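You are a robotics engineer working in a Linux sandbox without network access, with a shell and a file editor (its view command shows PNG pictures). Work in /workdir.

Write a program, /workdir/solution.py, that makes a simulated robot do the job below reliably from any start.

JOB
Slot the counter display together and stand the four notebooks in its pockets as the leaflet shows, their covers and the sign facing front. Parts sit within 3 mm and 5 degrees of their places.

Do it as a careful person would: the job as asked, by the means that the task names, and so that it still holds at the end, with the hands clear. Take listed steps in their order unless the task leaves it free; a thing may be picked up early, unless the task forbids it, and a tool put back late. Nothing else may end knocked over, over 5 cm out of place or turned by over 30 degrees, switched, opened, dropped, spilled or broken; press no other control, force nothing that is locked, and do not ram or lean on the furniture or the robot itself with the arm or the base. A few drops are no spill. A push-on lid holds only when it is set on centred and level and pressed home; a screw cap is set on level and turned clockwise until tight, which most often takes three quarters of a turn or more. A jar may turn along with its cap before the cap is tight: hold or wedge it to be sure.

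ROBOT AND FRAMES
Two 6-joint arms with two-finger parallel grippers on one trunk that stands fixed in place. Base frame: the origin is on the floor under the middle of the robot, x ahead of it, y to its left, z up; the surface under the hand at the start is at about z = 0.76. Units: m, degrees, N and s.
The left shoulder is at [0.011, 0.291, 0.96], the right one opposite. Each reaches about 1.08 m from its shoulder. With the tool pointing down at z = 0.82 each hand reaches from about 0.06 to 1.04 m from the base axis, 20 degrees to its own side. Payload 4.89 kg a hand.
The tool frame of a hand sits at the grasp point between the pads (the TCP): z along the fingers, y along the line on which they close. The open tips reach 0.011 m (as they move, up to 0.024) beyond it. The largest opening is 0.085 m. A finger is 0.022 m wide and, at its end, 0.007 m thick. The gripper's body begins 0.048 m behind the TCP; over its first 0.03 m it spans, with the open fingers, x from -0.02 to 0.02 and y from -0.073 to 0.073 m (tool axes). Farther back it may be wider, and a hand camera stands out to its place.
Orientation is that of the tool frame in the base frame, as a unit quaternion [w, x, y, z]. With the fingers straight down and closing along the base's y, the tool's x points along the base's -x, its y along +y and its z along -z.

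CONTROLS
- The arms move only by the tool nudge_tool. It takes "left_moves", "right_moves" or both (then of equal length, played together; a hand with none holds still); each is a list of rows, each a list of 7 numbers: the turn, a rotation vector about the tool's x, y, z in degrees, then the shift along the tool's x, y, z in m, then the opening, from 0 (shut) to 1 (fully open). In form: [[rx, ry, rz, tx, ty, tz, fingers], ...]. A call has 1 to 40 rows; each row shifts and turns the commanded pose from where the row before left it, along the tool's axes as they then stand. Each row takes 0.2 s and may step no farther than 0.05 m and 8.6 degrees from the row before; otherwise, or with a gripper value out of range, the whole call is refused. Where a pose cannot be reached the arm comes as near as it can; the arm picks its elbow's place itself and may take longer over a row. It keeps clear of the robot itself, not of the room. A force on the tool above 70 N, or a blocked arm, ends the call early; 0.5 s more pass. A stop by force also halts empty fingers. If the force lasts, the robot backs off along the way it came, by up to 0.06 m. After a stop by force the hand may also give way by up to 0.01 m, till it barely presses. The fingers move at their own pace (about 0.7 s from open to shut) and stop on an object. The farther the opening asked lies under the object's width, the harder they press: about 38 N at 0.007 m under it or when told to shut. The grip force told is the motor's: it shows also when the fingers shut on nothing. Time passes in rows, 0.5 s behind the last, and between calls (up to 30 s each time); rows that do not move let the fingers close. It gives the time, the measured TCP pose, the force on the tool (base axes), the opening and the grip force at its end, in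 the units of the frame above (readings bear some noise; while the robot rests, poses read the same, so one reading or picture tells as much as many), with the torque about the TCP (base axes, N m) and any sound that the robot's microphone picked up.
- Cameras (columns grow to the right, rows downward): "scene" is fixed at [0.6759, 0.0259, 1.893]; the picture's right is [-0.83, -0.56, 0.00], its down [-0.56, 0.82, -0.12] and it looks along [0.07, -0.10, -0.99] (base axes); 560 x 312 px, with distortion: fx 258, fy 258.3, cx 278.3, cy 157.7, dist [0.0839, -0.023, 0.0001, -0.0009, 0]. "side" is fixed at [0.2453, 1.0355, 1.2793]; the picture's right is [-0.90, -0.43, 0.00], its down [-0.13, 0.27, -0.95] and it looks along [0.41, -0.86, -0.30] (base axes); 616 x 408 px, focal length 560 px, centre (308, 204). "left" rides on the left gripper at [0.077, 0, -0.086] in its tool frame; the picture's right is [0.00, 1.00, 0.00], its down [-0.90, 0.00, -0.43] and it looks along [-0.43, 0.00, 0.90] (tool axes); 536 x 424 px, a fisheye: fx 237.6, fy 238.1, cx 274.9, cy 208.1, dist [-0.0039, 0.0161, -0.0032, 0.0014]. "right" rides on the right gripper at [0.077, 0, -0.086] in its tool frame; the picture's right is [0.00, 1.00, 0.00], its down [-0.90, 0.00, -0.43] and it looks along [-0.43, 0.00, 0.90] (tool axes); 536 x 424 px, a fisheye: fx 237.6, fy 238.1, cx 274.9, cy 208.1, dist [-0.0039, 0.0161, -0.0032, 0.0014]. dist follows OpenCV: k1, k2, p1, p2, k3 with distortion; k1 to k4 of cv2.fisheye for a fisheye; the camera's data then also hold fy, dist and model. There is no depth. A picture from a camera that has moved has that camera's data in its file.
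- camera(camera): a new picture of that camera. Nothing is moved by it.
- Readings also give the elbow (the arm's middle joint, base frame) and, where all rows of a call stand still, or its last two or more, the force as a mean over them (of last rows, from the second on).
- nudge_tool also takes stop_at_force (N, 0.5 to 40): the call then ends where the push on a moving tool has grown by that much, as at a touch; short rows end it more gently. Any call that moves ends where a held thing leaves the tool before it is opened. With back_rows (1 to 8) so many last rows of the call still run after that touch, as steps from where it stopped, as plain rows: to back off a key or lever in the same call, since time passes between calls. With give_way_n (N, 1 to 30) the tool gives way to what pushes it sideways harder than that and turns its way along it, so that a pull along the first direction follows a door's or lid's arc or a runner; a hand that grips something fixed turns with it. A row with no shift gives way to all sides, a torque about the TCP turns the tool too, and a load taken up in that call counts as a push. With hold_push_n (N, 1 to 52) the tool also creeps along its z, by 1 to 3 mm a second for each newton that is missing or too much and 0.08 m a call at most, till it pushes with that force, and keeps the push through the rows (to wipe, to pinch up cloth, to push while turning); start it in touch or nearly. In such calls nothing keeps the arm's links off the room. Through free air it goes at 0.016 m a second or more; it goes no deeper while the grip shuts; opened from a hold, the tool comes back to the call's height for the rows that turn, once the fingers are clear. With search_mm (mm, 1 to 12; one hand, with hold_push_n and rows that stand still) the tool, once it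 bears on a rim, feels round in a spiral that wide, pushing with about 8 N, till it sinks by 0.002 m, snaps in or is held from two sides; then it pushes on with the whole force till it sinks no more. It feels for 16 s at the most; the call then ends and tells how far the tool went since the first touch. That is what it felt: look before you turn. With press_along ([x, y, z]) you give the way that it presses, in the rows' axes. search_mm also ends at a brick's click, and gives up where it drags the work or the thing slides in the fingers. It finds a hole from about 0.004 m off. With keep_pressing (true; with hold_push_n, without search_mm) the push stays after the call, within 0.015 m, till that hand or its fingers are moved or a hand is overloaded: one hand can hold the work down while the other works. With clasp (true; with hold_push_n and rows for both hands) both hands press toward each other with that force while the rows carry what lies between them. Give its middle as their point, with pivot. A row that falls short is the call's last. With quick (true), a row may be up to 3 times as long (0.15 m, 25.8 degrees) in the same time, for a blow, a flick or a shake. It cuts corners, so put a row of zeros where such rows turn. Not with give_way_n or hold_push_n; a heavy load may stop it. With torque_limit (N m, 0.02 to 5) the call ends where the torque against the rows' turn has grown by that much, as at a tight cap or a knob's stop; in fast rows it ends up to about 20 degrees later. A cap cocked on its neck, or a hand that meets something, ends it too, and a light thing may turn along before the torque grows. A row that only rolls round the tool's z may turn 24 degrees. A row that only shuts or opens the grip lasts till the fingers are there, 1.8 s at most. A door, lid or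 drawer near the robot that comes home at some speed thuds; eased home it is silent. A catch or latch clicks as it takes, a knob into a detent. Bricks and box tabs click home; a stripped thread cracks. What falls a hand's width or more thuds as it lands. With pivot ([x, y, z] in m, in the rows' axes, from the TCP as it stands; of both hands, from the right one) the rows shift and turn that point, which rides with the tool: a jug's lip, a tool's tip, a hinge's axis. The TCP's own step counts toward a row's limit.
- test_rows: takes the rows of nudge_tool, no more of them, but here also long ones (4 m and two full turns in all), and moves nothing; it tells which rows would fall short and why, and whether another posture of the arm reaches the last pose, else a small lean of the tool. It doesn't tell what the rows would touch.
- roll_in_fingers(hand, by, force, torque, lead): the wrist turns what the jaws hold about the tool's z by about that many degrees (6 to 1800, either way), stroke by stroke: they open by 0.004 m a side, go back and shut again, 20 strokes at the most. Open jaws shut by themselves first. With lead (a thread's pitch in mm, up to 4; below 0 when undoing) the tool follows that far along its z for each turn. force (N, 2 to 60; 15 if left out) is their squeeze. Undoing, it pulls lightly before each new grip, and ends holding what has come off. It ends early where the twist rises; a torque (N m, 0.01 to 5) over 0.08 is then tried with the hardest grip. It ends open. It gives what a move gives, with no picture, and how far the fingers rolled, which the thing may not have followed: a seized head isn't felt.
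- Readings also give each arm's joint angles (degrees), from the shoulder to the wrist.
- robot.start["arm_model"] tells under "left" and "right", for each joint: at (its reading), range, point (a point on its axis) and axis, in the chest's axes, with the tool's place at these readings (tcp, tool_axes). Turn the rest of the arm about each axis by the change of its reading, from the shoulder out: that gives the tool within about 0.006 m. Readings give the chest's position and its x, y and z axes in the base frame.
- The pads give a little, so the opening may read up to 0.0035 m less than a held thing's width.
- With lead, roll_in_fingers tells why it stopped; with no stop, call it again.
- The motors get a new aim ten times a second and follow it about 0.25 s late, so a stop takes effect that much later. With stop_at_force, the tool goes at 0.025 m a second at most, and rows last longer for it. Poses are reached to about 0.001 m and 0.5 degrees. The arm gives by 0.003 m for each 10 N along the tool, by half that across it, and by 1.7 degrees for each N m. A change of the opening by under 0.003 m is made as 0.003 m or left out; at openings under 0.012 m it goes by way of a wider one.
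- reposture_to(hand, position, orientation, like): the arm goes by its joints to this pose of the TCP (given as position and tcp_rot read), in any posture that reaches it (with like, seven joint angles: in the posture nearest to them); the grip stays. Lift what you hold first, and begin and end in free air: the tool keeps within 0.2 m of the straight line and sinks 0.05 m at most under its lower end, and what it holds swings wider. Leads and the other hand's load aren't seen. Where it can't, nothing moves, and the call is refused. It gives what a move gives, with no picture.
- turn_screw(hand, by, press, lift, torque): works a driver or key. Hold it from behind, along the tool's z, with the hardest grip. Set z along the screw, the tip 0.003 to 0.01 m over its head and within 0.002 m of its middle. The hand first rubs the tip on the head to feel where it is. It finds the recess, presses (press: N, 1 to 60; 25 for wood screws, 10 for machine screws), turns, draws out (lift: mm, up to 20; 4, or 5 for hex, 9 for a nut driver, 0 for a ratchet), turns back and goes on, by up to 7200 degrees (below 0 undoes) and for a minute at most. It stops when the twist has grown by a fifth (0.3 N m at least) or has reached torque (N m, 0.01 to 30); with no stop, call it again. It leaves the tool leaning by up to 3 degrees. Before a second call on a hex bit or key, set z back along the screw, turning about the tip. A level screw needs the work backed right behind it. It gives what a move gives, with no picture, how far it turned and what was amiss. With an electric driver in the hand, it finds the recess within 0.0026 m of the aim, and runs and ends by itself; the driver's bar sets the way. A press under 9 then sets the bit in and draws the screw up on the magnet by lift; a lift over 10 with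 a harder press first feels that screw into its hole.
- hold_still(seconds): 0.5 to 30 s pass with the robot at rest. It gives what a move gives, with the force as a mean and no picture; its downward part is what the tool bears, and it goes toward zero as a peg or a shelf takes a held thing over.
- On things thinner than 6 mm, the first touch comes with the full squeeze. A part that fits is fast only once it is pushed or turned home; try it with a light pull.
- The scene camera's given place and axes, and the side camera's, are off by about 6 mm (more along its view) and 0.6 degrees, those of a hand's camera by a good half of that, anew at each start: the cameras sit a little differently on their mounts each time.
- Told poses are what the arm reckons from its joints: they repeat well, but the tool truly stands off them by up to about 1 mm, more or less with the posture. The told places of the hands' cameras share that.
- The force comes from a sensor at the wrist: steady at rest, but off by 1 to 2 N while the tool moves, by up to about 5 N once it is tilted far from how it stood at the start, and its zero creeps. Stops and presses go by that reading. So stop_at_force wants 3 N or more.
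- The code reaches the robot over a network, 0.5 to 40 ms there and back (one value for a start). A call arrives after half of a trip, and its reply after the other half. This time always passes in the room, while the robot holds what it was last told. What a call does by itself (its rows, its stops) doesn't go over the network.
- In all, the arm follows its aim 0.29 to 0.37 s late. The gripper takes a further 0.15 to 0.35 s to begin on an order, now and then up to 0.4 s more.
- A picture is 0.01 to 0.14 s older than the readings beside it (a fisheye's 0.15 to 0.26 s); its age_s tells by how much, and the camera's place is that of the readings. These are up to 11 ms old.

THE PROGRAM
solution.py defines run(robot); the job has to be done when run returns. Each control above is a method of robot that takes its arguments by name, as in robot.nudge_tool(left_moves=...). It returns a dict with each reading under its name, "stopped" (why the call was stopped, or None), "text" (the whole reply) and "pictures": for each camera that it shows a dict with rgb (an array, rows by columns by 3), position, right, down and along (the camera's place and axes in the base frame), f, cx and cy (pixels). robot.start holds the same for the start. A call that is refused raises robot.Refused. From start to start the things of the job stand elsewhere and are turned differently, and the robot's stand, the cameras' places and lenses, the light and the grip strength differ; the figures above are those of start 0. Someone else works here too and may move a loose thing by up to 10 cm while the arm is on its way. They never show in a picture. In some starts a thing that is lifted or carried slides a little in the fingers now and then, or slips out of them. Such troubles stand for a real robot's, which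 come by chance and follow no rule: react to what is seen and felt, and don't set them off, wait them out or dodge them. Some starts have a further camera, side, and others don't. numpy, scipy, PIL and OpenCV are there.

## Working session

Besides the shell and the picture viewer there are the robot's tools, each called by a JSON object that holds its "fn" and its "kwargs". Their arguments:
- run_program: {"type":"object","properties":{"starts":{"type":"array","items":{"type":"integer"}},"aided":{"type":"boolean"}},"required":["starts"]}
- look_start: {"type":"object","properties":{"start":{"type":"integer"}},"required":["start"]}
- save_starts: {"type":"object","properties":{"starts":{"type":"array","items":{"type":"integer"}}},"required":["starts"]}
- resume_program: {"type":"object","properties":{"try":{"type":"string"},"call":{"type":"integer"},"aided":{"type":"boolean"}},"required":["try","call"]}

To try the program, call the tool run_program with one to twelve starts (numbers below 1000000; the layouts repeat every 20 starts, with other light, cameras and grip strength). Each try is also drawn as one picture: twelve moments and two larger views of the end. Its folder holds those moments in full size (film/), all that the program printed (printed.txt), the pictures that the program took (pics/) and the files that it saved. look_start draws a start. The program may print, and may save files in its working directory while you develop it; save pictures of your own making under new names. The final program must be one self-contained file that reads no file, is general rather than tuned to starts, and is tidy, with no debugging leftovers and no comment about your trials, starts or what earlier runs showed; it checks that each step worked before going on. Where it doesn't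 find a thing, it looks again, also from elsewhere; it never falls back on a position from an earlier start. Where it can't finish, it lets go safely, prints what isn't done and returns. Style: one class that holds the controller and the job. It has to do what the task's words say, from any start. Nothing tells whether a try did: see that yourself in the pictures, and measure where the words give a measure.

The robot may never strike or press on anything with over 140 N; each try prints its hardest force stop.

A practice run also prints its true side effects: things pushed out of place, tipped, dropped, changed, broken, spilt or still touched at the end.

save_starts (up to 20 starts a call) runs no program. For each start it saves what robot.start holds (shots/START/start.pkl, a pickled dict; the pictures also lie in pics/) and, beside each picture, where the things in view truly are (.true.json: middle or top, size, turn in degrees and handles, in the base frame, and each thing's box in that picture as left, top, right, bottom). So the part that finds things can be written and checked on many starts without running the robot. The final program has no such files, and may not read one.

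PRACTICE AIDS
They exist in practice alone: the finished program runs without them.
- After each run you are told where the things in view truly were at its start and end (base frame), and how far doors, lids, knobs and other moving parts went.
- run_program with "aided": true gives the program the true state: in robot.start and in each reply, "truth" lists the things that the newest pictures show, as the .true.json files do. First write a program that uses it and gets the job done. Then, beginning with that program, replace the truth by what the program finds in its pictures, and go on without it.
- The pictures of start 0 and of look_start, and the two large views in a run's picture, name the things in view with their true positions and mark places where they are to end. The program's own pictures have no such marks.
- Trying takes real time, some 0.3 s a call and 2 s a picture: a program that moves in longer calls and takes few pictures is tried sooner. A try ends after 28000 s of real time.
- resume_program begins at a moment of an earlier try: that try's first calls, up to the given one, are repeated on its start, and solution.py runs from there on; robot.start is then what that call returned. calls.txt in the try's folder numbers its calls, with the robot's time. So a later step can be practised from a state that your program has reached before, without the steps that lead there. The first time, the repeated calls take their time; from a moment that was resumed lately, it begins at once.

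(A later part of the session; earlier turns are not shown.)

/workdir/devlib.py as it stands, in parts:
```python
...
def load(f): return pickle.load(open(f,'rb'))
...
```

View /workdir/runs/015_start1/film.png

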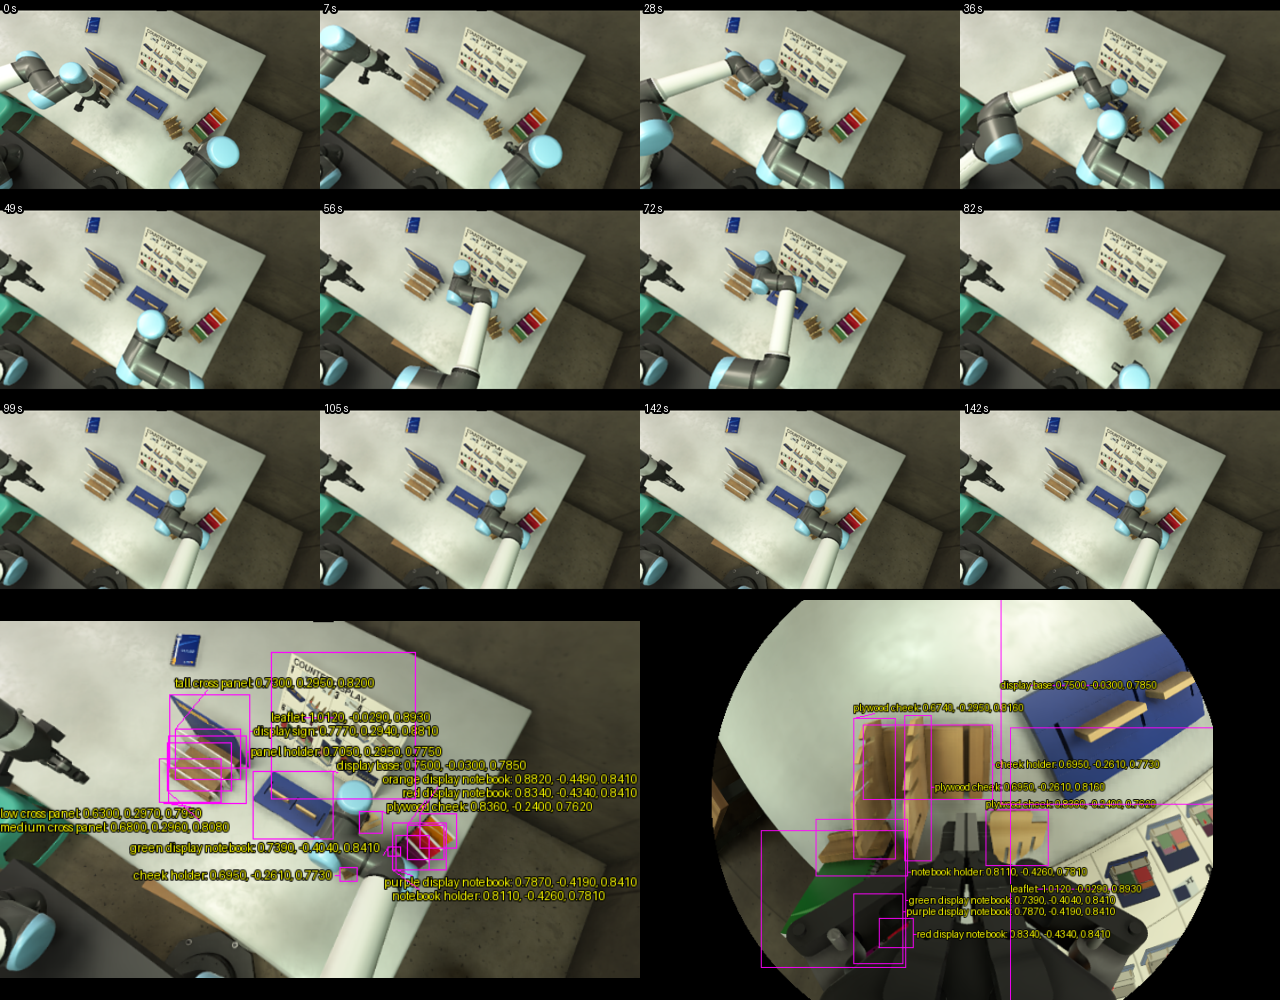

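View /workdir/runs/015_start3/film.png

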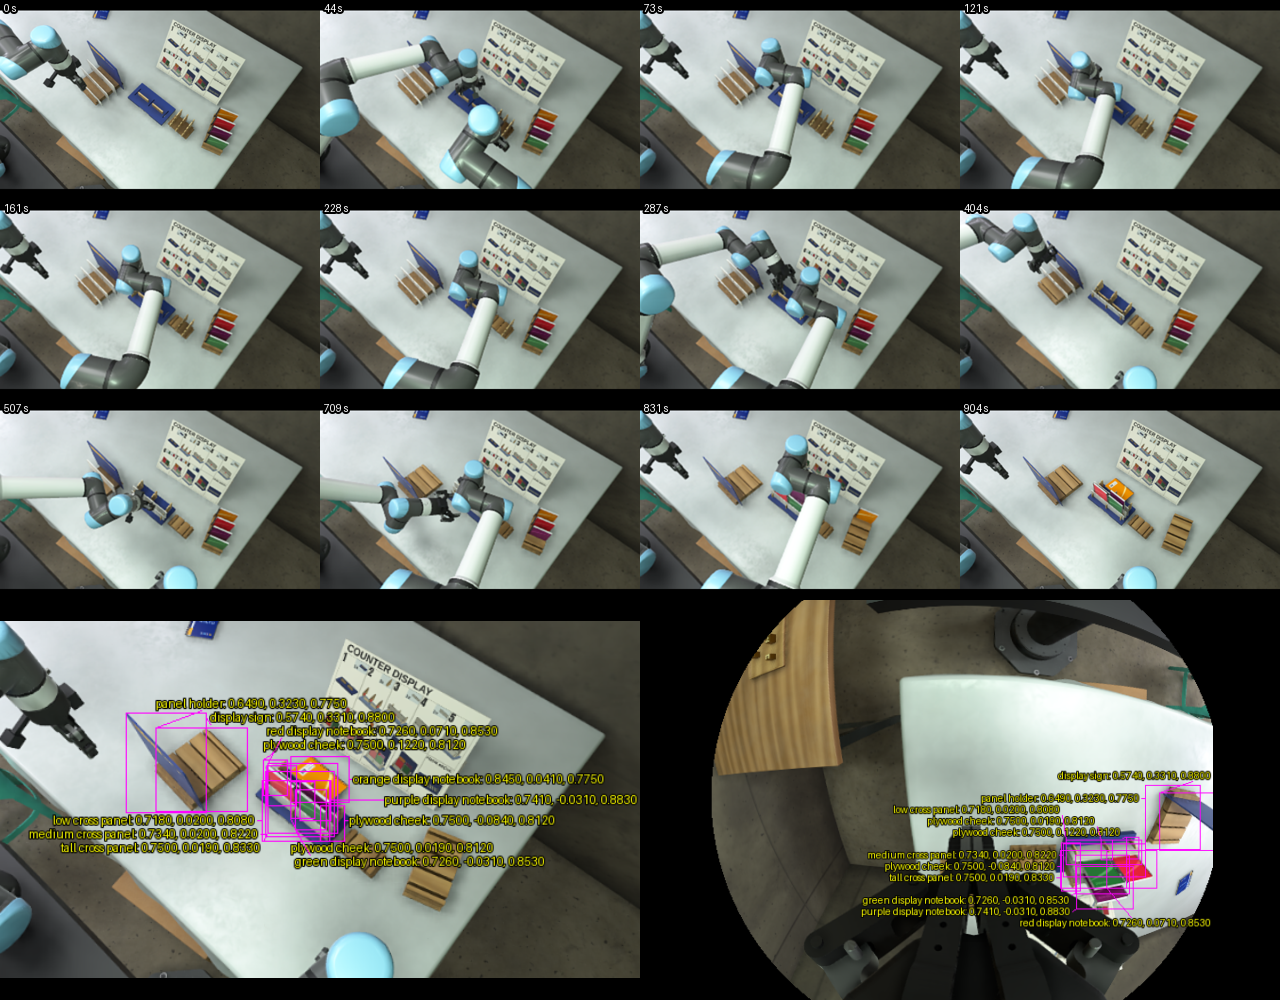

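View /workdir/runs/015_start11/film.png

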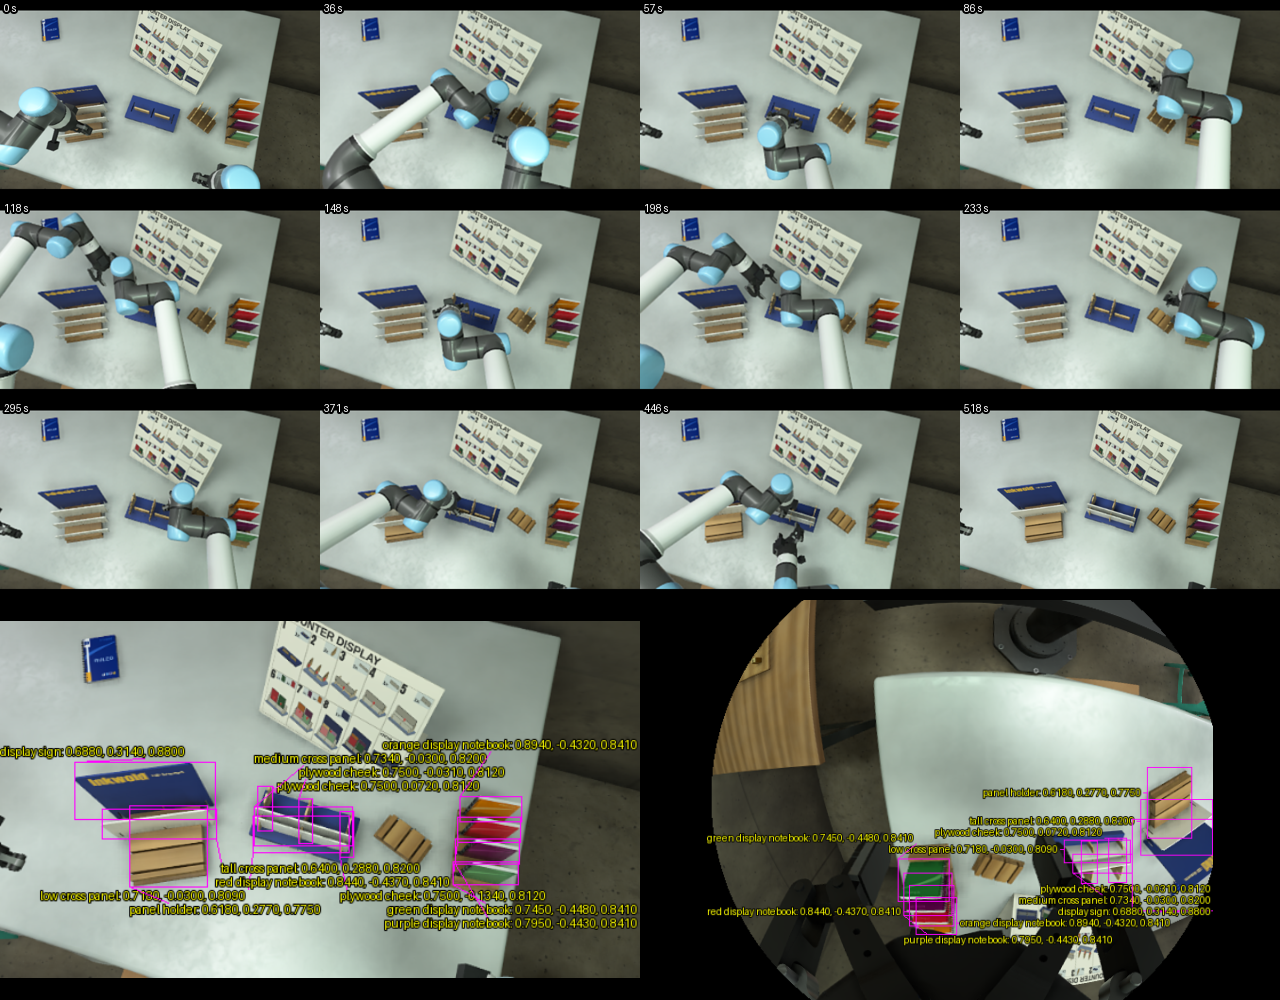

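```bash
cd /workdir && awk '/MOVE sign/{p=1} p' runs/015_start4/log.txt | cut -c1-250 | grep -v final | head -60; echo; awk '/MOVE sign/{p=1} p' runs/015_start10/log.txt | cut -c1-250 | head -75
```

```text
[196  493s] === MOVE sign to panel rack left x 0 z 0 lean 0 flip 1 cost 0.24
[198  500s] locate panel rack True agree [0.84 0.77] sup [0.8  0.76 0.8 ] moved [ 0.73  0.39 -0.35] [-0.02 -0.03  0.06] vs truth [ 0.37 -1.4  -0.73] yaw 0.5 tilt 0 case 41
[201  508s] locate panel rack True agree [0.84 0.78] sup [0.75 0.77 0.88] moved [-0.22 -0.25  0.2 ] [-0.06  0.02  0.01] vs truth [ 0.22 -1.13 -0.53] yaw 0.5 tilt 0 case 42
[204  514s] grip left x 0 z 0 lean 0 flip 1 gap 4.0 force 22.3
[211  538s] hold sign vs seat [ 1.61  0.16 43.16] [-0.34 -0.21  0.31] | in hand [0.12 0.28 0.68] [-0.08 -0.02  0.12] | holder [-0.4   0.02 -0.17] [ 0.15 -0.   -0.12] sup 0.82 0.69 case 43
[214  541s] hold sign vs seat [-0.81 -0.23 25.07] [ 0.11  0.17 -0.16] | in hand [-0.11 -0.16 -0.09] [ 0.01 -0.04 -0.07] | holder [-0.09  0.01  0.09] [-0.01 -0.03 -0.01] sup 0.80 0.71 case 44
[215  544s] lower 4 vs seat [-0.75 -0.13 12.27] [ 0.11  0.17 -0.16] dF [0.1 0.5 0. ]
[216  546s] lower 4 vs seat [-0.57 -0.16  1.37] [ 0.04  0.08 -0.32] dF [-0.1 -0.3  1.6]
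[220  551s] seated sign True [-0.36  0.74  0.69] [ 0.18 -0.01 -0.05] sup 0.83 vs truth [ 0.52 -0.74  0.32] yaw 0.3 tilt 0 case 45
[220  551s] === MOVE tall panel to base left x 0 z 3 lean 0 flip 1 cost 0.62
[225  567s] locate panel rack True agree [0.88 0.77] sup [0.64 0.85 0.89] moved [ 0.43 -0.11  0.14] [-0.07  0.01  0.07] vs truth [ 0.4  -1.14 -0.64] yaw 0.4 tilt 0 case 46
[228  575s] locate panel rack True agree [0.91 0.73] sup [0.76 0.76 0.79] moved [-0.3  -0.53 -0.34] [0.01 0.06 0.06] vs truth [-0.02 -0.71 -0.98] yaw 0.5 tilt 0 case 47
[231  581s] grip left x 0 z 3 lean 0 flip 1 gap 4.0 force 22.2
[237  600s] hold tall panel vs seat [ 0.01  1.42 91.29] [-0.05  0.    0.24] | in hand [0.08 0.28 0.05] [-0.15 -0.03  0.08] | holder [ 0.21 -0.17 -0.17] [-0.   -0.1   0.06] sup 0.78 0.74 case 48
[240  602s] hold tall panel vs seat [-0.15  0.54 74.04] [-0.05 -0.05  0.23] | in hand [ 0.09  0.02 -0.22] [ 0.   -0.04 -0.01] | holder [0.09 0.19 0.22] [ 0.01 -0.01  0.01] sup 0.80 0.77 case 49
[243  604s] hold tall panel vs seat [-0.1   0.49 74.06] [-0.05 -0.02  0.23] | in hand [ 0.05 -0.02  0.01] [-0.01  0.02  0.  ] | holder [ 0.02 -0.02 -0.11] [-0.01  0.01 -0.  ] sup 0.82 0.76 case 50
[244  607s] lower 4 vs seat [-0.27  0.23 62.36] [0.03 0.22 0.24] dF [-0.2  0.3  2.7]
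[245  610s] lower 13 vs seat [-3.73  0.35 43.16] [-0.05  0.3   0.24] dF [-0.1  0.1 -2.6]
[246  618s]   send left 37 {'stop_at_force': 21} err [ -2.64  -0.28 -10.59] [ 0.11  0.26 -0.11] F [-3.4  0.2 17.6] gap 4.0  []
[246  618s] lower 21 vs seat [-2.23  0.61 -8.74] [ 0.11 -0.18  0.23] dF [-3.3 -0.6 17.5]
[248  621s]   send left 12 {'stop_at_force': 4} err [-0.4 -0.3 43.5] [-0.    0.02 -0.06] F [0.5 0.4 0.7] gap 12.1 stopped in row 2 (left hand): the force on the tool changed by as much as was asked; the commanded pose now li []
[254  640s] press y 146 level -20 force 14 -> 10.2
[255  643s] ### MOVED display base [0.802, 0.07, 0.785] -90.0 -> [0.791, -0.011, 0.785] -112.0
[255  643s] ### MOVED cheek holder [0.688, -0.141, 0.773] -101.0 -> [0.673, -0.17, 0.773] -109.0
[255  643s]   send left 11 {} err [-0.26  0.54 -0.09] [-0.88  0.04 -0.24] F [1.8 4.2 0.2] gap 4.0  []
[258  648s] press y -14 level -20 force 14 -> 8.7
[259  651s] ### MOVED display base [0.79, -0.014, 0.785] -113.0 -> [0.806, 0.016, 0.785] -106.0
[259  651s]   send left 11 {} err [-0.54 -0.53  0.5 ] [ 1.35 -0.4   0.55] F [-0.2 -4.5  1.9] gap 4.0  []
[261  656s]   send left 14 {'stop_at_force': 26} err [ -0.44   2.36 -11.3 ] [-0.89 -2.    0.09] F [-6.4  4.9 20.9] gap 4.0  []
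[262  658s]   send left 3 {} err [-0.18 -1.41 12.42] [ 0.28  2.2  -0.37] F [ 1.   0.6 -0.4] gap 4.0  []
[262  658s] press y 146 level -25 force 26 -> -13.8
[263  660s] ### MOVED display base [0.805, 0.016, 0.785] -105.0 -> [0.817, -0.009, 0.785] -113.0
[267  668s] press y -14 level -25 force 26 -> 8.7
[270  676s] press y 146 level -30 force 40 -> -31.0
[273  683s] press y -14 level -30 force 40 -> 8.7
[273  683s] !!! FAIL RuntimeError('the tall panel does not go home')
[273  683s] === MOVE tall panel to base None x 0 z -105 lean 180 flip 0 cost inf
[273  683s] !!! FAIL AttributeError("'types.SimpleNamespace' object has no attribute 'hand'")
[273  683s] Traceback (most recent call last):
  File "solution.py", line 1763, in guarded
    J.work()
    ~~~~~~^^
  File "solution.py", line 1566, in work
    self.build()
    ~~~~~~~~~~^^
  File "solution.py", line 1542, in build
    self.persist(self.move, part, part.home)
    ~~~~~~~~~~~~^^^^^^^^^^^^^^^^^^^^^^^^^^^^
  File "solution.py", line 1519, in persist
    return step(*arguments)
  File "solution.py", line 1755, in move
    return super().move(part, seat)
           ~~~~~~~~~~~~^^^^^^^^^^^^
  File "solution.py", line 1500, in move
    hand = self.plan_grasp(part, seat).hand
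           ^^^^^^^^^^^^^^^^^^^^^^^^^^^^^^^^
AttributeError: 'types.SimpleNamespace' object has no attribute 'hand'

[274  683s] END

[190  476s] === MOVE sign to panel rack left x 0 z 0 lean 0 flip 0 cost 0.04
[192  483s] locate panel rack True agree [0.93 0.71] sup [0.74 0.72 0.72] moved [-0.6  -1.28 -2.24] [ 0.02  0.03 -0.07] vs truth [-1.32  0.43 -1.3 ] yaw 0.3 tilt 0 case 40
[195  491s] locate panel rack True agree [0.92 0.69] sup [0.63 0.69 0.74] moved [-0.01  0.36  1.  ] [-0.01 -0.01  0.01] vs truth [-1.01  0.61 -0.3 ] yaw 0.3 tilt 0 case 41
[198  497s] grip left x 0 z 0 lean 0 flip 0 gap 3.9 force 22.0
[203  513s] hold sign vs seat [ 0.05 -1.09 42.84] [-0.31  0.03 -0.19] | in hand [ 0.22 -0.55  0.38] [-0.12  0.08  0.01] | holder [ 0.52  0.59 -0.23] [ 0.08 -0.    0.1 ] sup 0.84 0.65 case 42
[206  515s] hold sign vs seat [-0.48  0.98 24.47] [ 0.19  0.15 -0.22] | in hand [-0.26  0.09 -0.45] [ 0.05  0.02 -0.06] | holder [-0.25 -0.13  0.11] [0.   0.03 0.02] sup 0.81 0.60 case 43
[209  517s] hold sign vs seat [-0.18  0.06 25.02] [ 0.24  0.18 -0.19] | in hand [0.02 0.14 0.15] [ 0.03  0.   -0.03] | holder [0.26 0.   0.09] [-0.01 -0.03 -0.06] sup 0.81 0.61 case 44
[210  520s] lower 4 vs seat [-1.14  0.58 11.62] [ 0.24  0.18 -0.19] dF [ 0.3 -0.2 -0.7]
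[211  522s] lower 4 vs seat [-0.64  0.25  0.11] [ 0.14  0.13 -0.19] dF [-0.7  0.3  2. ]
[215  527s] seated sign False [0. 0. 0.] [ 0. -0.  0.] sup 0.38 vs truth [-4.05 -1.44  0.26] yaw 0.4 tilt 3 case 45
[220  541s] locate panel rack True agree [0.82 0.4 ] sup [0.52 0.46 0.32] moved [-1.1   0.42 -1.39] [-0.03 -0.04 -0.07] vs truth [-0.8   1.58 -1.57] yaw 0.3 tilt 0 case 46
[220  541s] seated sign False [-0. -0.  0.] [-0.  0.  0.] sup 0.38 vs truth [-2.72 -2.39 -1.85] yaw 0.5 tilt 3 case 47
[223  547s] locate panel rack True agree [0.85 0.44] sup [0.56 0.   0.35] moved [-0.78  1.38 -0.55] [0.02 0.19 0.02] vs truth [ 1.46  0.81 -2.88] yaw 0.5 tilt 0 case 48
[223  547s] seated sign False [0. 0. 0.] [ 0. -0. -0.] sup 0.38 vs truth [-1.7  -1.16 -2.78] yaw 0.4 tilt 3 case 49
[226  555s] locate panel rack True agree [0.84 0.51] sup [0.5  0.66 0.46] moved [-1.65 -2.27  2.43] [-0.04 -0.01 -0.08] vs truth [-1.06  1.03 -0.79] yaw 0.3 tilt 0 case 50
[226  555s] seated sign False [ 0.  0. -0.] [ 0. -0. -0.] sup 0.40 vs truth [-4.44 -0.66 -0.34] yaw 0.3 tilt 3 case 51
[226  555s] !!! FAIL RuntimeError('the sign does not sit right')
[226  555s] === MOVE sign to panel rack left x 0 z 0 lean 0 flip 0 cost 0.04
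[228  558s] locate panel rack True agree [0.78 0.56] sup [0.57 0.7  0.45] moved [ 1.07  0.34 -0.13] [0.02 0.   0.04] vs truth [-0.21  0.31 -0.95] yaw 0.4 tilt 0 case 52
[231  567s] locate panel rack True agree [0.76 0.62] sup [0.56 0.76 0.4 ] moved [-0.21 -0.05  0.7 ] [-0.01  0.   -0.02] vs truth [-0.35  0.47 -0.26] yaw 0.4 tilt 0 case 53
[234  573s] grip left x 0 z 0 lean 0 flip 0 gap 3.9 force 20.9
[239  584s] hold sign vs seat [-0.16  0.48 42.4 ] [0.14 0.01 0.23] | in hand [-1.21 -0.08  0.11] [ 0.03  0.3  -0.02] | holder [ 0.13 -0.04 -0.46] [ 0.04 -0.   -0.01] sup 0.86 0.64 case 54
[242  586s] hold sign vs seat [-0.23  0.09 23.37] [0.04 0.04 0.18] | in hand [-0.16 -0.44 -0.86] [-0.09  0.07  0.03] | holder [-0.06 -0.02  0.37] [0.01 0.03 0.07] sup 0.80 0.58 case 55
[243  589s] lower 4 vs seat [ 0.06  0.37 12.47] [0.04 0.04 0.18] dF [ 0.5  0.4 -0.5]
[244  592s] lower 4 vs seat [ 0.25  0.48 -0.83] [0.04 0.04 0.18] dF [ 0.7 -0.3  1.7]
[248  597s] seated sign True [ 0.18  0.53 -0.4 ] [-0.11  0.03 -0.05] sup 0.82 vs truth [-0.23  0.89 -1.32] yaw 0.3 tilt 0 case 56
[248  597s] === MOVE tall panel to base left x 0 z 3 lean 0 flip 0 cost 0.58
[251  606s] locate panel rack True agree [0.92 0.77] sup [0.63 0.9  0.83] moved [ 0.21  0.08 -0.63] [-0.03 -0.02 -0.03] vs truth [-0.38  0.36 -1.01] yaw 0.3 tilt 0 case 57
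[255  616s] locate panel rack True agree [0.92 0.71] sup [0.65 0.76 0.68] moved [-0.18 -0.06  0.53] [-0.    0.02  0.02] vs truth [-0.52  0.48 -0.47] yaw 0.3 tilt 0 case 58
[258  622s] grip left x 0 z 3 lean 0 flip 0 gap 3.9 force 21.1
[263  638s] hold tall panel vs seat [ 1.56 -0.42 90.92] [ 0.5  -0.08  0.16] | in hand [ 0.98  0.12 -0.63] [ 0.34  0.08 -0.03] | holder [ 0.56 -0.34 -0.82] [-0.    0.1  -0.09] sup 0.83 0.68 case 59
[266  640s] hold tall panel vs seat [-0.38  1.62 74.46] [0.11 0.22 0.16] | in hand [-0.46  0.42  0.7 ] [0.06 0.02 0.02] | holder [-0.58  0.82  0.16] [ 0.05 -0.13  0.02] sup 0.85 0.66 case 60
[269  642s] hold tall panel vs seat [-0.5  -1.03 73.75] [0.17 0.34 0.17] | in hand [ 0.69  0.05 -0.45] [ 0.03  0.01 -0.01] | holder [ 0.75 -0.8  -0.25] [-0.02  0.12 -0.02] sup 0.83 0.74 case 61
[272  644s] hold tall panel vs seat [ 0.25 -0.38 73.76] [-0.22 -0.07 -0.36] | in hand [-0.16 -0.16  0.14] [-0.04 -0.09 -0.01] | holder [-0.08  0.29  0.14] [-0.01 -0.03  0.04] sup 0.84 0.65 case 62
[275  646s] hold tall panel vs seat [ 0.27 -0.42 73.56] [-0.19 -0.04  0.16] | in hand [ 0.05 -0.02  0.14] [0.   0.04 0.  ] | holder [-0.01 -0.02  0.14] [ 0.01  0.02 -0.02] sup 0.83 0.65 case 63
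[276  649s] lower 4 vs seat [ 0.27 -0.29 62.26] [-0.19 -0.04  0.16] dF [ 0.8 -0.3  0.3]
[277  653s] lower 13 vs seat [ 0.85  0.06 26.76] [ 0.05 -0.28  0.16] dF [-1.4  2.3 -1.5]
[278  660s]   send left 31 {'stop_at_force': 21} err [ -1.13  -0.38 -12.1 ] [-0.38 -0.36 -0.06] F [-2.2 -0.3 15.4] gap 3.9  []
[278  660s] lower 21 vs seat [ 2.01  0.51 -7.13] [ 0.3  -0.36  0.16] dF [-0.5 -1.7 17.4]
[280  663s]   send left 12 {'stop_at_force': 4} err [ 0.13 -0.58 44.56] [-0.07 -0.01 -0.03] F [-0.5 -1.1 -0.6] gap 12.0 stopped in row 3 (left hand): the force on the tool changed by as much as was asked; the commanded pose now li []
[283  676s] ### MOVED display base [0.8, 0.021, 0.785] -90.0 -> [0.822, 0.085, 0.805] -36.0
[285  681s] ### MOVED display base [0.822, 0.085, 0.805] -36.0 -> [0.821, 0.087, 0.785] -36.0
[286  683s] ### MOVED display base [0.821, 0.087, 0.785] -36.0 -> [0.819, 0.088, 0.805] -35.0
[286  683s] press y 98 level -20 force 14 -> -7.8
[287  686s] ### MOVED display base [0.819, 0.088, 0.805] -35.0 -> [0.819, -0.072, 0.8] -35.0
[288  689s] ### MOVED display base [0.819, -0.072, 0.8] -35.0 -> [0.819, -0.072, 0.785] -35.0
[289  690s] ### MOVED display base [0.819, -0.072, 0.785] -35.0 -> [0.818, -0.071, 0.806] -35.0
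[289  690s] press y -62 level -20 force 14 -> -9.4
[290  693s] ### MOVED display base [0.818, -0.071, 0.806] -35.0 -> [0.818, -0.068, 0.785] -35.0
[291  693s] find base score 0.48 [903.26  64.77 758.18] 7.0 vs truth [ 85.26 132.77  -1.82] yaw 42.0 tilt 0 case 64
[291  693s] locate base False agree [0.57 0.09] sup [0.08 0.5  0.29 0.19 0.08 0.1  0.17] moved [-0.  0.  0.] [-0. -0.  0.] vs truth [-17.73  90.13  -0.16] yaw 34.8 tilt 0 case 65
[293  698s] find base score 0.42 [732.13 -59.33 758.18] -39.0 vs truth [-85.87   8.67  -1.82] yaw -4.0 tilt 0 case 66
[293  698s] locate base False agree [0.7  0.11] sup [0.04 0.17 0.11 0.11 0.08 0.21 0.  ] moved [-0.  0.  0.] [-0. -0.  0.] vs truth [-17.73  90.13  -0.16] yaw 34.8 tilt 0 case 67
[295  704s] find base score 0.70 [816.34 -66.69 758.18] 55.0 vs truth [-1.66  1.31 -1.82] yaw 0.0 tilt 0 case 68
[295  704s] locate base True agree [0.91 0.49] sup [0.57 0.35 0.54 0.33 0.58 0.56 0.56] moved [ 17.81 -89.09  -0.17] [-0.08 -0.15 55.24] vs truth [-0.26  0.98 -0.41] yaw 0.1 tilt 0 case 69
[295  704s] seated tall panel False [ 0.  0. -0.] [0. 0. 0.] sup 0.62 vs truth [ 0.86 -0.22 -9.91] yaw 0.1 tilt 1 case 70
[295  704s] !!! FAIL RuntimeError('the tall panel does not sit right')
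[295  704s] === MOVE tall panel to base right x 0 z 3 lean 0 flip 0 cost 0.54
[299  716s] locate base True agree [0.82 0.67] sup [0.81 0.87 0.83 0.84 0.52 0.66 0.58] moved [-1.01 -0.45 -1.4 ] [-0.01  0.18 -0.07] vs truth [-0.28 -0.24 -1.81] yaw 0.0 tilt 0 case 71
[303  728s] press y -18 level -20 force 14 -> 1.3
[306  736s] press y -110 level -20 force 14 -> 1.2
[308  739s] locate base True agree [0.86 0.75] sup [0.7  0.87 0.89 0.44 0.49 0.52 0.55] moved [ 0.92  0.11 -0.06] [-0.03 -0.05  0.06] vs truth [ 0.13  0.56 -1.87] yaw 0.1 tilt 0 case 72
[308  739s] seated tall panel True [ 1.09 -0.45 -0.09] [-0.07 -0.42  0.76] sup 0.57 vs truth [ 0.41 -1.17 -2.17] yaw 0.8 tilt 1 case 73
[308  739s] === MOVE green notebook to base right x 0 z -7 lean 15 flip 0 cost 0.18
[310  745s] locate notebook rack True agree [0.8 0.7] sup [0.65 0.73 0.73 0.73 0.77] moved [-0.85  0.36 -0.09] [ 0.02  0.04 -0.15] vs truth [ 0.1   0.08 -1.64] yaw 0.4 tilt 0 case 74
[314  755s] locate notebook rack True agree [0.81 0.65] sup [0.67 0.75 0.77 0.64 0.71] moved [ 0.18 -0.06  0.35] [ 0.08  0.04 -0.18] vs truth [ 0.05 -0.12 -1.29] yaw 0.2 tilt 0 case 75
[317  762s] grip right x 0 z -7 lean 15 flip 0 gap 7.1 force 24.4
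[322  791s]   send left 39 {} err [-133.72  122.23    7.23] [-2.93  2.68 -4.77] F [ 0.4  2.6 -6. ] gap 84.9  []
[323  792s]   send left 12 {} err [-131.38  119.7     7.44] [-2.93  2.68 -4.77] F [ 0.9  2.1 -5. ] gap 84.9  []
[324  793s]   send left 12 {} err [-131.44  119.73    7.57] [-2.93  2.68 -4.77] F [ 0.6  2.  -5.2] gap 84.9  []
[325  794s]   send left 15 {} err [ -6.02 169.9  -10.02] [ -8.24   3.48 -51.69] F [ 1.   2.  -4.8] gap 84.9  []
[326  795s]   send left 15 {} err [ -6.02 169.9  -10.02] [ -8.24   3.48 -51.69] F [ 1.2  1.8 -4.9] gap 84.9  []
[327  796s]   send left 15 {} err [ -6.06 169.88  -9.94] [ -8.24   3.48 -51.69] F [ 0.7  1.8 -5. ] gap 84.9  []
[330  799s] hold green notebook vs seat [ 1.96 -0.27 99.19] [-0.44  0.04  0.02] | in hand [ 2.48  0.26 -0.23] [-0.11 -0.1   0.09] | holder [-0.37 -0.06  0.19] [0.02 0.06 0.01] sup 0.73 0.73 case 76
[333  801s] hold green notebook vs seat [-0.35  0.03 82.92] [ 0.06 -0.07  0.12] | in hand [-0.04  0.15 -0.16] [-0.02 -0.01 -0.  ] | holder [0.12 0.   0.11] [ 0.01  0.01 -0.04] sup 0.75 0.72 case 77
```

```bash
cd /workdir && ls runs/015_start1 | head -40; cat x20.py | head -40; cat devlib.py; tail -5 runs/015_start1/calls.txt | cut -c1-200; python3 - <<'E'
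import pickle,json,glob
d=pickle.load(open('runs/015_start1/start.pkl','rb'))
print(d['truth'][0]); print(d.keys()); print(d['arm_model']['left'])
E
grep -h "^\[.*lower \(13\|21\)\|=== MOVE" runs/015_start{3,6,7,12}/log.txt | grep -v notebook | cut -c1-130
```

```text
calls.txt
case_001_find.pkl
case_002_find.pkl
case_003_find.pkl
case_004_find.pkl
case_005_calibrate.pkl
case_006_calibrate.pkl
case_007_locate.pkl
case_008_locate.pkl
case_009_locate.pkl
case_010_locate.pkl
case_011_locate.pkl
film
film.png
log.txt
pics
printed.txt
solution.py
start.pkl
state_035.pkl
state_047.pkl
state_end.pkl
view_001.pkl
view_002.pkl
view_003.pkl
view_004.pkl
view_005.pkl
view_006.pkl
view_007.pkl
view_008.pkl
view_009.pkl
view_010.pkl
view_011.pkl
view_012.pkl
view_013.pkl
view_014.pkl
view_015.pkl
view_016.pkl
def run(robot):
    J = resumed(robot, '013_start8', 'state_488.pkl')
    try:
        hand = 'left'
        part = J.held[hand].part
        seat = part.home
        J.travel(hand, J.over(hand, seat, seat.hover))
        J.post_watch(hand, seat)
        J.align(hand, seat)
        goal = seat.on.pose @ seat.pose
        for c in J.parts[:6]:
            J.log(c.name, mmdeg(inverse(c.seat.on.pose @ c.seat.pose) @ c.pose))
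        for dx, dy in ((0, 0), (2, 0), (-2, 0), (3, 0), (-3, 0), (4, 0), (-4, 0), (5, 0), (-5, 0), (0, 1.5), (0, -1.5), (7, 0), (-7, 0)):
            tgt = lambda h: goal @ shift(dx * MM, dy * MM, h * MM) @ inverse(J.held[hand].pose)
            J.line(hand, tgt(46), 0.004, 4, stop_at_force=5)
            f0, t0 = J.force(hand), np.array(J.reading[hand + '_wrist_torque'])
            r = J.line(hand, tgt(24), 0.0015, 0, stop_at_force=4)
            J.log('probe', dx, dy, mmdeg(inverse(goal) @ part.pose), bool(r))
            if r:
                J.line(hand, shift(z=-0.006) @ J.aim[hand], 0.002, 4)
                df, dt = J.force(hand) - f0, np.array(J.reading[hand + '_wrist_torque']) - t0
                J.log('   pushed', mmdeg(inverse(goal) @ part.pose), 'F(seat)', df @ goal[:3, :3], 'T(seat, Nmm)', dt @ goal[:3, :3] * 1000, 'tcp', carry(inverse(part.pose), J.tool(hand)[:3, 3]) / MM)
            J.line(hand, shift(z=0.046 - J.height(part, seat)) @ J.aim[hand], 0.004, 2)
        J.line(hand, tgt(80), 0.004, 4, stop_at_force=5)
        J.measure_hold(hand, seat)
    except Exception:
        J.log(traceback.format_exc())
    print('\n'.join(l[:230] for l in LOG))
import glob,json,pickle
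def load(f): return pickle.load(open(f,'rb'))
def truth(i):
    T={}
    for f in glob.glob(f'/workdir/shots/{i}/pics/*.true.json'):
        for t in json.load(open(f))['things']: T[(t['name'],tuple(t['centre']))]=t
    return list(T.values())
BASES={0:(0.85,-0.08),2:(0.80,-0.08),9:(0.75,-0.03),10:(0.8,0.02),12:(0.75,0.07)}
def true_racks(i):
    T=truth(i); g=lambda w:[t for t in T if w in t['name']]
    b=g('base'); b=b[0]['centre'][:2] if b else BASES[i]
    out={'base':frame((*b,TABLE))}
    def rack(c,yaw): return frame((c[0],c[1],TABLE))@turn('z',yaw)
    ch=sorted(g('plywood cheek'),key=lambda t:t['centre'][1]); d=np.subtract(ch[2]['centre'],ch[0]['centre'])
    out['cheek rack']=rack(ch[1]['centre'],np.degrees(np.arctan2(d[1],d[0]))-90)
    a,c=np.array(g('low')[0]['centre']),np.array(g('tall')[0]['centre']); d=c-a
    out['panel rack']=rack(a+0.75*d,np.degrees(np.arctan2(d[1],d[0]))-90)
    a,c=np.array(g('green')[0]['centre']),np.array(g('orange')[0]['centre']); d=c-a
    out['notebook rack']=rack(a+0.5*d,np.degrees(np.arctan2(d[1],d[0]))-90)
    return out
def mosaic(ims,cols):
    h=max(i.shape[0] for i in ims); w=max(i.shape[1] for i in ims)
    ims=[cv2.copyMakeBorder(i,0,h-i.shape[0],0,w-i.shape[1],0) for i in ims]
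    while len(ims)%cols: ims.append(ims[0]*0)
    return np.vstack([np.hstack(ims[i:i+cols]) for i in range(0,len(ims),cols)])
np.set_printoptions(precision=2,suppress=True,linewidth=170)
44 105.0 s nudge_tool
45 107.9 s nudge_tool
46 109.6 s nudge_tool
47 112.5 s nudge_tool
48 142.3 s camera
{'name': 'plywood cheek', 'centre': [0.716, -0.226, 0.816], 'size': [0.004, 0.092, 0.096], 'yaw': -121.0, 'tilt': 0, 'foot_top_z': [0.768, 0.864]}
dict_keys(['stopped', 'text', 'time', 'left_position', 'left_tcp_rot', 'left_ft_force', 'left_wrist_torque', 'left_finger_gap', 'left_grasp_force', 'left_joint angles', 'left_elbow', 'right_position', 'right_tcp_rot', 'right_ft_force', 'right_wrist_torque', 'right_finger_gap', 'right_grasp_force', 'right_joint angles', 'right_elbow', 'chest position', 'chest axes', 'truth', 'pictures', 'arm_model'])
{'at': [19.7, 11.82, 0.0, 90.73, 102.53, 89.98, 19.7], 'range': [[-170.0, 170.0], [-95.0, 112.0], [0.0, 0.0], [2.0, 164.0], [-66.0, 273.0], [-170.0, 170.0], [-175.0, 175.0]], 'point': [[0.06, 0.42, 0.0], [0.0135, 0.2901, 0.0], [0.0135, 0.2901, 0.0], [0.1396, 0.3841, 0.416], [0.4999, 0.2551, 0.3308], [0.457, 0.1355, 0.3308], [0.5511, 0.1018, 0.2308]], 'axis': [[0.0, 0.0, -1.0], [0.3371, 0.9415, 0.0], [0.0, 0.0, 0.0], [0.3371, 0.9415, 0.0], [-0.3371, -0.9415, 0.0], [0.9415, -0.3371, -0.0003], [0.0004, 0.0003, 1.0]], 'slides': [False, False, False, False, False, False, False], 'tcp': [0.5511, 0.1017, 0.0888], 'tool_axes': [[-1.0, 0.0, 0.0004], [0.0, 1.0, -0.0003], [-0.0004, -0.0003, -1.0]]}
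[ 37   89s] === MOVE left cheek to base right x 12 z -7 lean 15 flip 0 cost 0.27
[ 65  165s] === MOVE middle cheek to base right x 12 z -7 lean 0 flip 0 cost 0.14
[ 95  240s] === MOVE right cheek to base right x 6 z -15 lean 0 flip 0 cost 0.07
[121  303s] === MOVE low panel to base left x 20 z 0 lean 0 flip 0 cost 0.36
[146  365s] lower 13 vs seat [ 0.31  0.06 -0.37] [-0.09 -0.4   0.  ] dF [ 0.3 -0.7  0.5]
[157  395s] === MOVE medium panel to base left x 20 z 3 lean 0 flip 0 cost 0.71
[177  448s] lower 13 vs seat [ 3.78 -0.25 15.95] [-0.18  0.    0.04] dF [ 1.1 -1.  -2.4]
[200  507s] === MOVE sign to panel rack left x 0 z 0 lean 0 flip 1 cost 0.26
[226  561s] === MOVE tall panel to base left x 0 z 3 lean 0 flip 0 cost 0.62
[246  622s] lower 13 vs seat [0.47 0.5  0.33] [-0.03 -0.33  0.17] dF [-0.2 -1.2 -0.1]
[ 34   81s] === MOVE left cheek to base right x 12 z -7 lean 15 flip 0 cost 0.27
[ 62  149s] === MOVE middle cheek to base right x 12 z -7 lean 0 flip 0 cost 0.14
[ 91  218s] === MOVE right cheek to base right x 6 z -15 lean 0 flip 0 cost 0.07
[118  281s] === MOVE low panel to base left x 20 z 0 lean 0 flip 0 cost 0.34
[140  339s] lower 13 vs seat [ 1.18 -0.28  1.12] [-0.24 -0.51  0.08] dF [-0.2  1.4 -1.6]
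[151  370s] === MOVE medium panel to base left x 20 z 3 lean 0 flip 0 cost 0.68
[171  421s] lower 13 vs seat [ 4.56  0.09 14.14] [-0.06  0.06  0.12] dF [ 0.2 -0.1 -0.5]
[195  488s] === MOVE sign to panel rack left x 0 z -47 lean 0 flip 0 cost 0.07
[218  542s] === MOVE tall panel to base left x 0 z 3 lean 0 flip 0 cost 0.59
[240  598s] lower 13 vs seat [ 0.53  0.18 26.96] [ 0.13 -0.11 -0.13] dF [ 0.2  1.7 -2.5]
[241  600s] lower 21 vs seat [ 0.33  0.48 26.46] [ 0.13 -0.11 -0.13] dF [-1.1  0.   1.1]
[395 1013s] === MOVE sign to base left x 0 z -32 lean 15 flip 0 cost 0.21
[414 1068s] lower 13 vs seat [-0.66  0.34  0.93] [ 0.27  0.12 -0.12] dF [ 0.1 -2.8  3.4]
[ 33   77s] === MOVE left cheek to base right x 12 z -7 lean 15 flip 0 cost 0.31
[ 54  134s] lower 13 vs seat [0.59 0.4  0.4 ] [ 0.14 -0.24  0.07] dF [0.8 0.  2.1]
[ 62  156s] === MOVE middle cheek to base right x 12 z -7 lean 0 flip 0 cost 0.14
[ 80  200s] lower 13 vs seat [0.01 0.16 0.11] [-0.01  0.2  -0.19] dF [-0.1 -0.5 -2. ]
[ 89  225s] === MOVE right cheek to base right x 6 z -15 lean 0 flip 0 cost 0.07
[107  265s] lower 13 vs seat [0.13 0.08 0.22] [-0.11  0.03  0.02] dF [0.2 0.  2.1]
[115  284s] === MOVE low panel to base left x 20 z 0 lean 0 flip 0 cost 0.37
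[137  348s] lower 13 vs seat [ 0.19  0.37 -0.97] [-0.21 -0.52 -0.15] dF [ 0.7 -0.2  0.8]
[149  382s] === MOVE medium panel to base left x -20 z 3 lean 0 flip 1 cost 0.72
[175  440s] lower 13 vs seat [ 1.96 -0.44 21.73] [-0.19  0.01  0.35] dF [-1.9 -2.4  0.2]
[176  445s] lower 21 vs seat [ 0.44 -0.63 -0.44] [-0.27 -0.08  0.35] dF [1.8 1.  2.3]
[187  474s] === MOVE sign to panel rack left x 0 z 0 lean 0 flip 1 cost 0.06
[213  535s] === MOVE tall panel to base left x 0 z 3 lean 0 flip 0 cost 0.62
[233  594s] lower 13 vs seat [ 3.43  0.23 29.57] [ 0.12 -0.46 -0.  ] dF [ 0.  -3.5 -1.2]
[234  600s] lower 21 vs seat [2.28 0.4  0.27] [ 0.21 -0.38 -0.  ] dF [-0.5  2.8  1.9]
[371  915s] === MOVE sign to base left x 0 z -47 lean 0 flip 1 cost 0.10
[383  944s] === MOVE sign to base left x 0 z -47 lean 0 flip 1 cost 0.10
[391  956s] === MOVE sign to base left x 0 z -47 lean 0 flip 1 cost 0.10
[399  969s] === MOVE sign to base left x 0 z -47 lean 0 flip 1 cost 0.10
[418 1018s] lower 13 vs seat [0.71 0.38 0.58] [ 0.1  -0.18 -0.17] dF [-1.  -0.2  2.2]
[ 34   82s] === MOVE left cheek to base right x 12 z -7 lean 15 flip 0 cost 0.31
[ 62  161s] === MOVE middle cheek to base right x 12 z -7 lean 0 flip 0 cost 0.14
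[ 90  238s] === MOVE right cheek to base right x 12 z -19 lean 0 flip 0 cost 0.13
[110  285s] lower 13 vs seat [ 0.52 -0.26  0.38] [-0.21 -0.05  0.14] dF [-0.2 -0.4  2.8]
[120  310s] === MOVE low panel to base left x 20 z 0 lean 0 flip 0 cost 0.37
[143  374s] lower 13 vs seat [ 0.6   0.18 -0.79] [-0.1  -0.23 -0.17] dF [ 0.6  0.8 -0.6]
[155  410s] === MOVE medium panel to base left x 20 z 3 lean 0 flip 0 cost 0.72
[178  467s] lower 13 vs seat [ 3.52 -0.08 16.98] [-0.01 -0.52 -0.3 ] dF [ 1.4 -5.9  2.6]
[204  539s] === MOVE sign to panel rack left x 0 z 0 lean 0 flip 1 cost 0.26
[228  601s] === MOVE tall panel to base left x 0 z 3 lean 0 flip 0 cost 0.63
[251  668s] lower 13 vs seat [ 1.74  0.26 13.45] [-0.06 -0.15  0.04] dF [-0.2 -1.8 -0.5]
[394 1035s] === MOVE sign to base left x 0 z -47 lean 0 flip 0 cost 0.10
[415 1097s] lower 13 vs seat [0.15 1.09 0.4 ] [ 0.31 -0.06  0.07] dF [0.4 0.  2.3]
```

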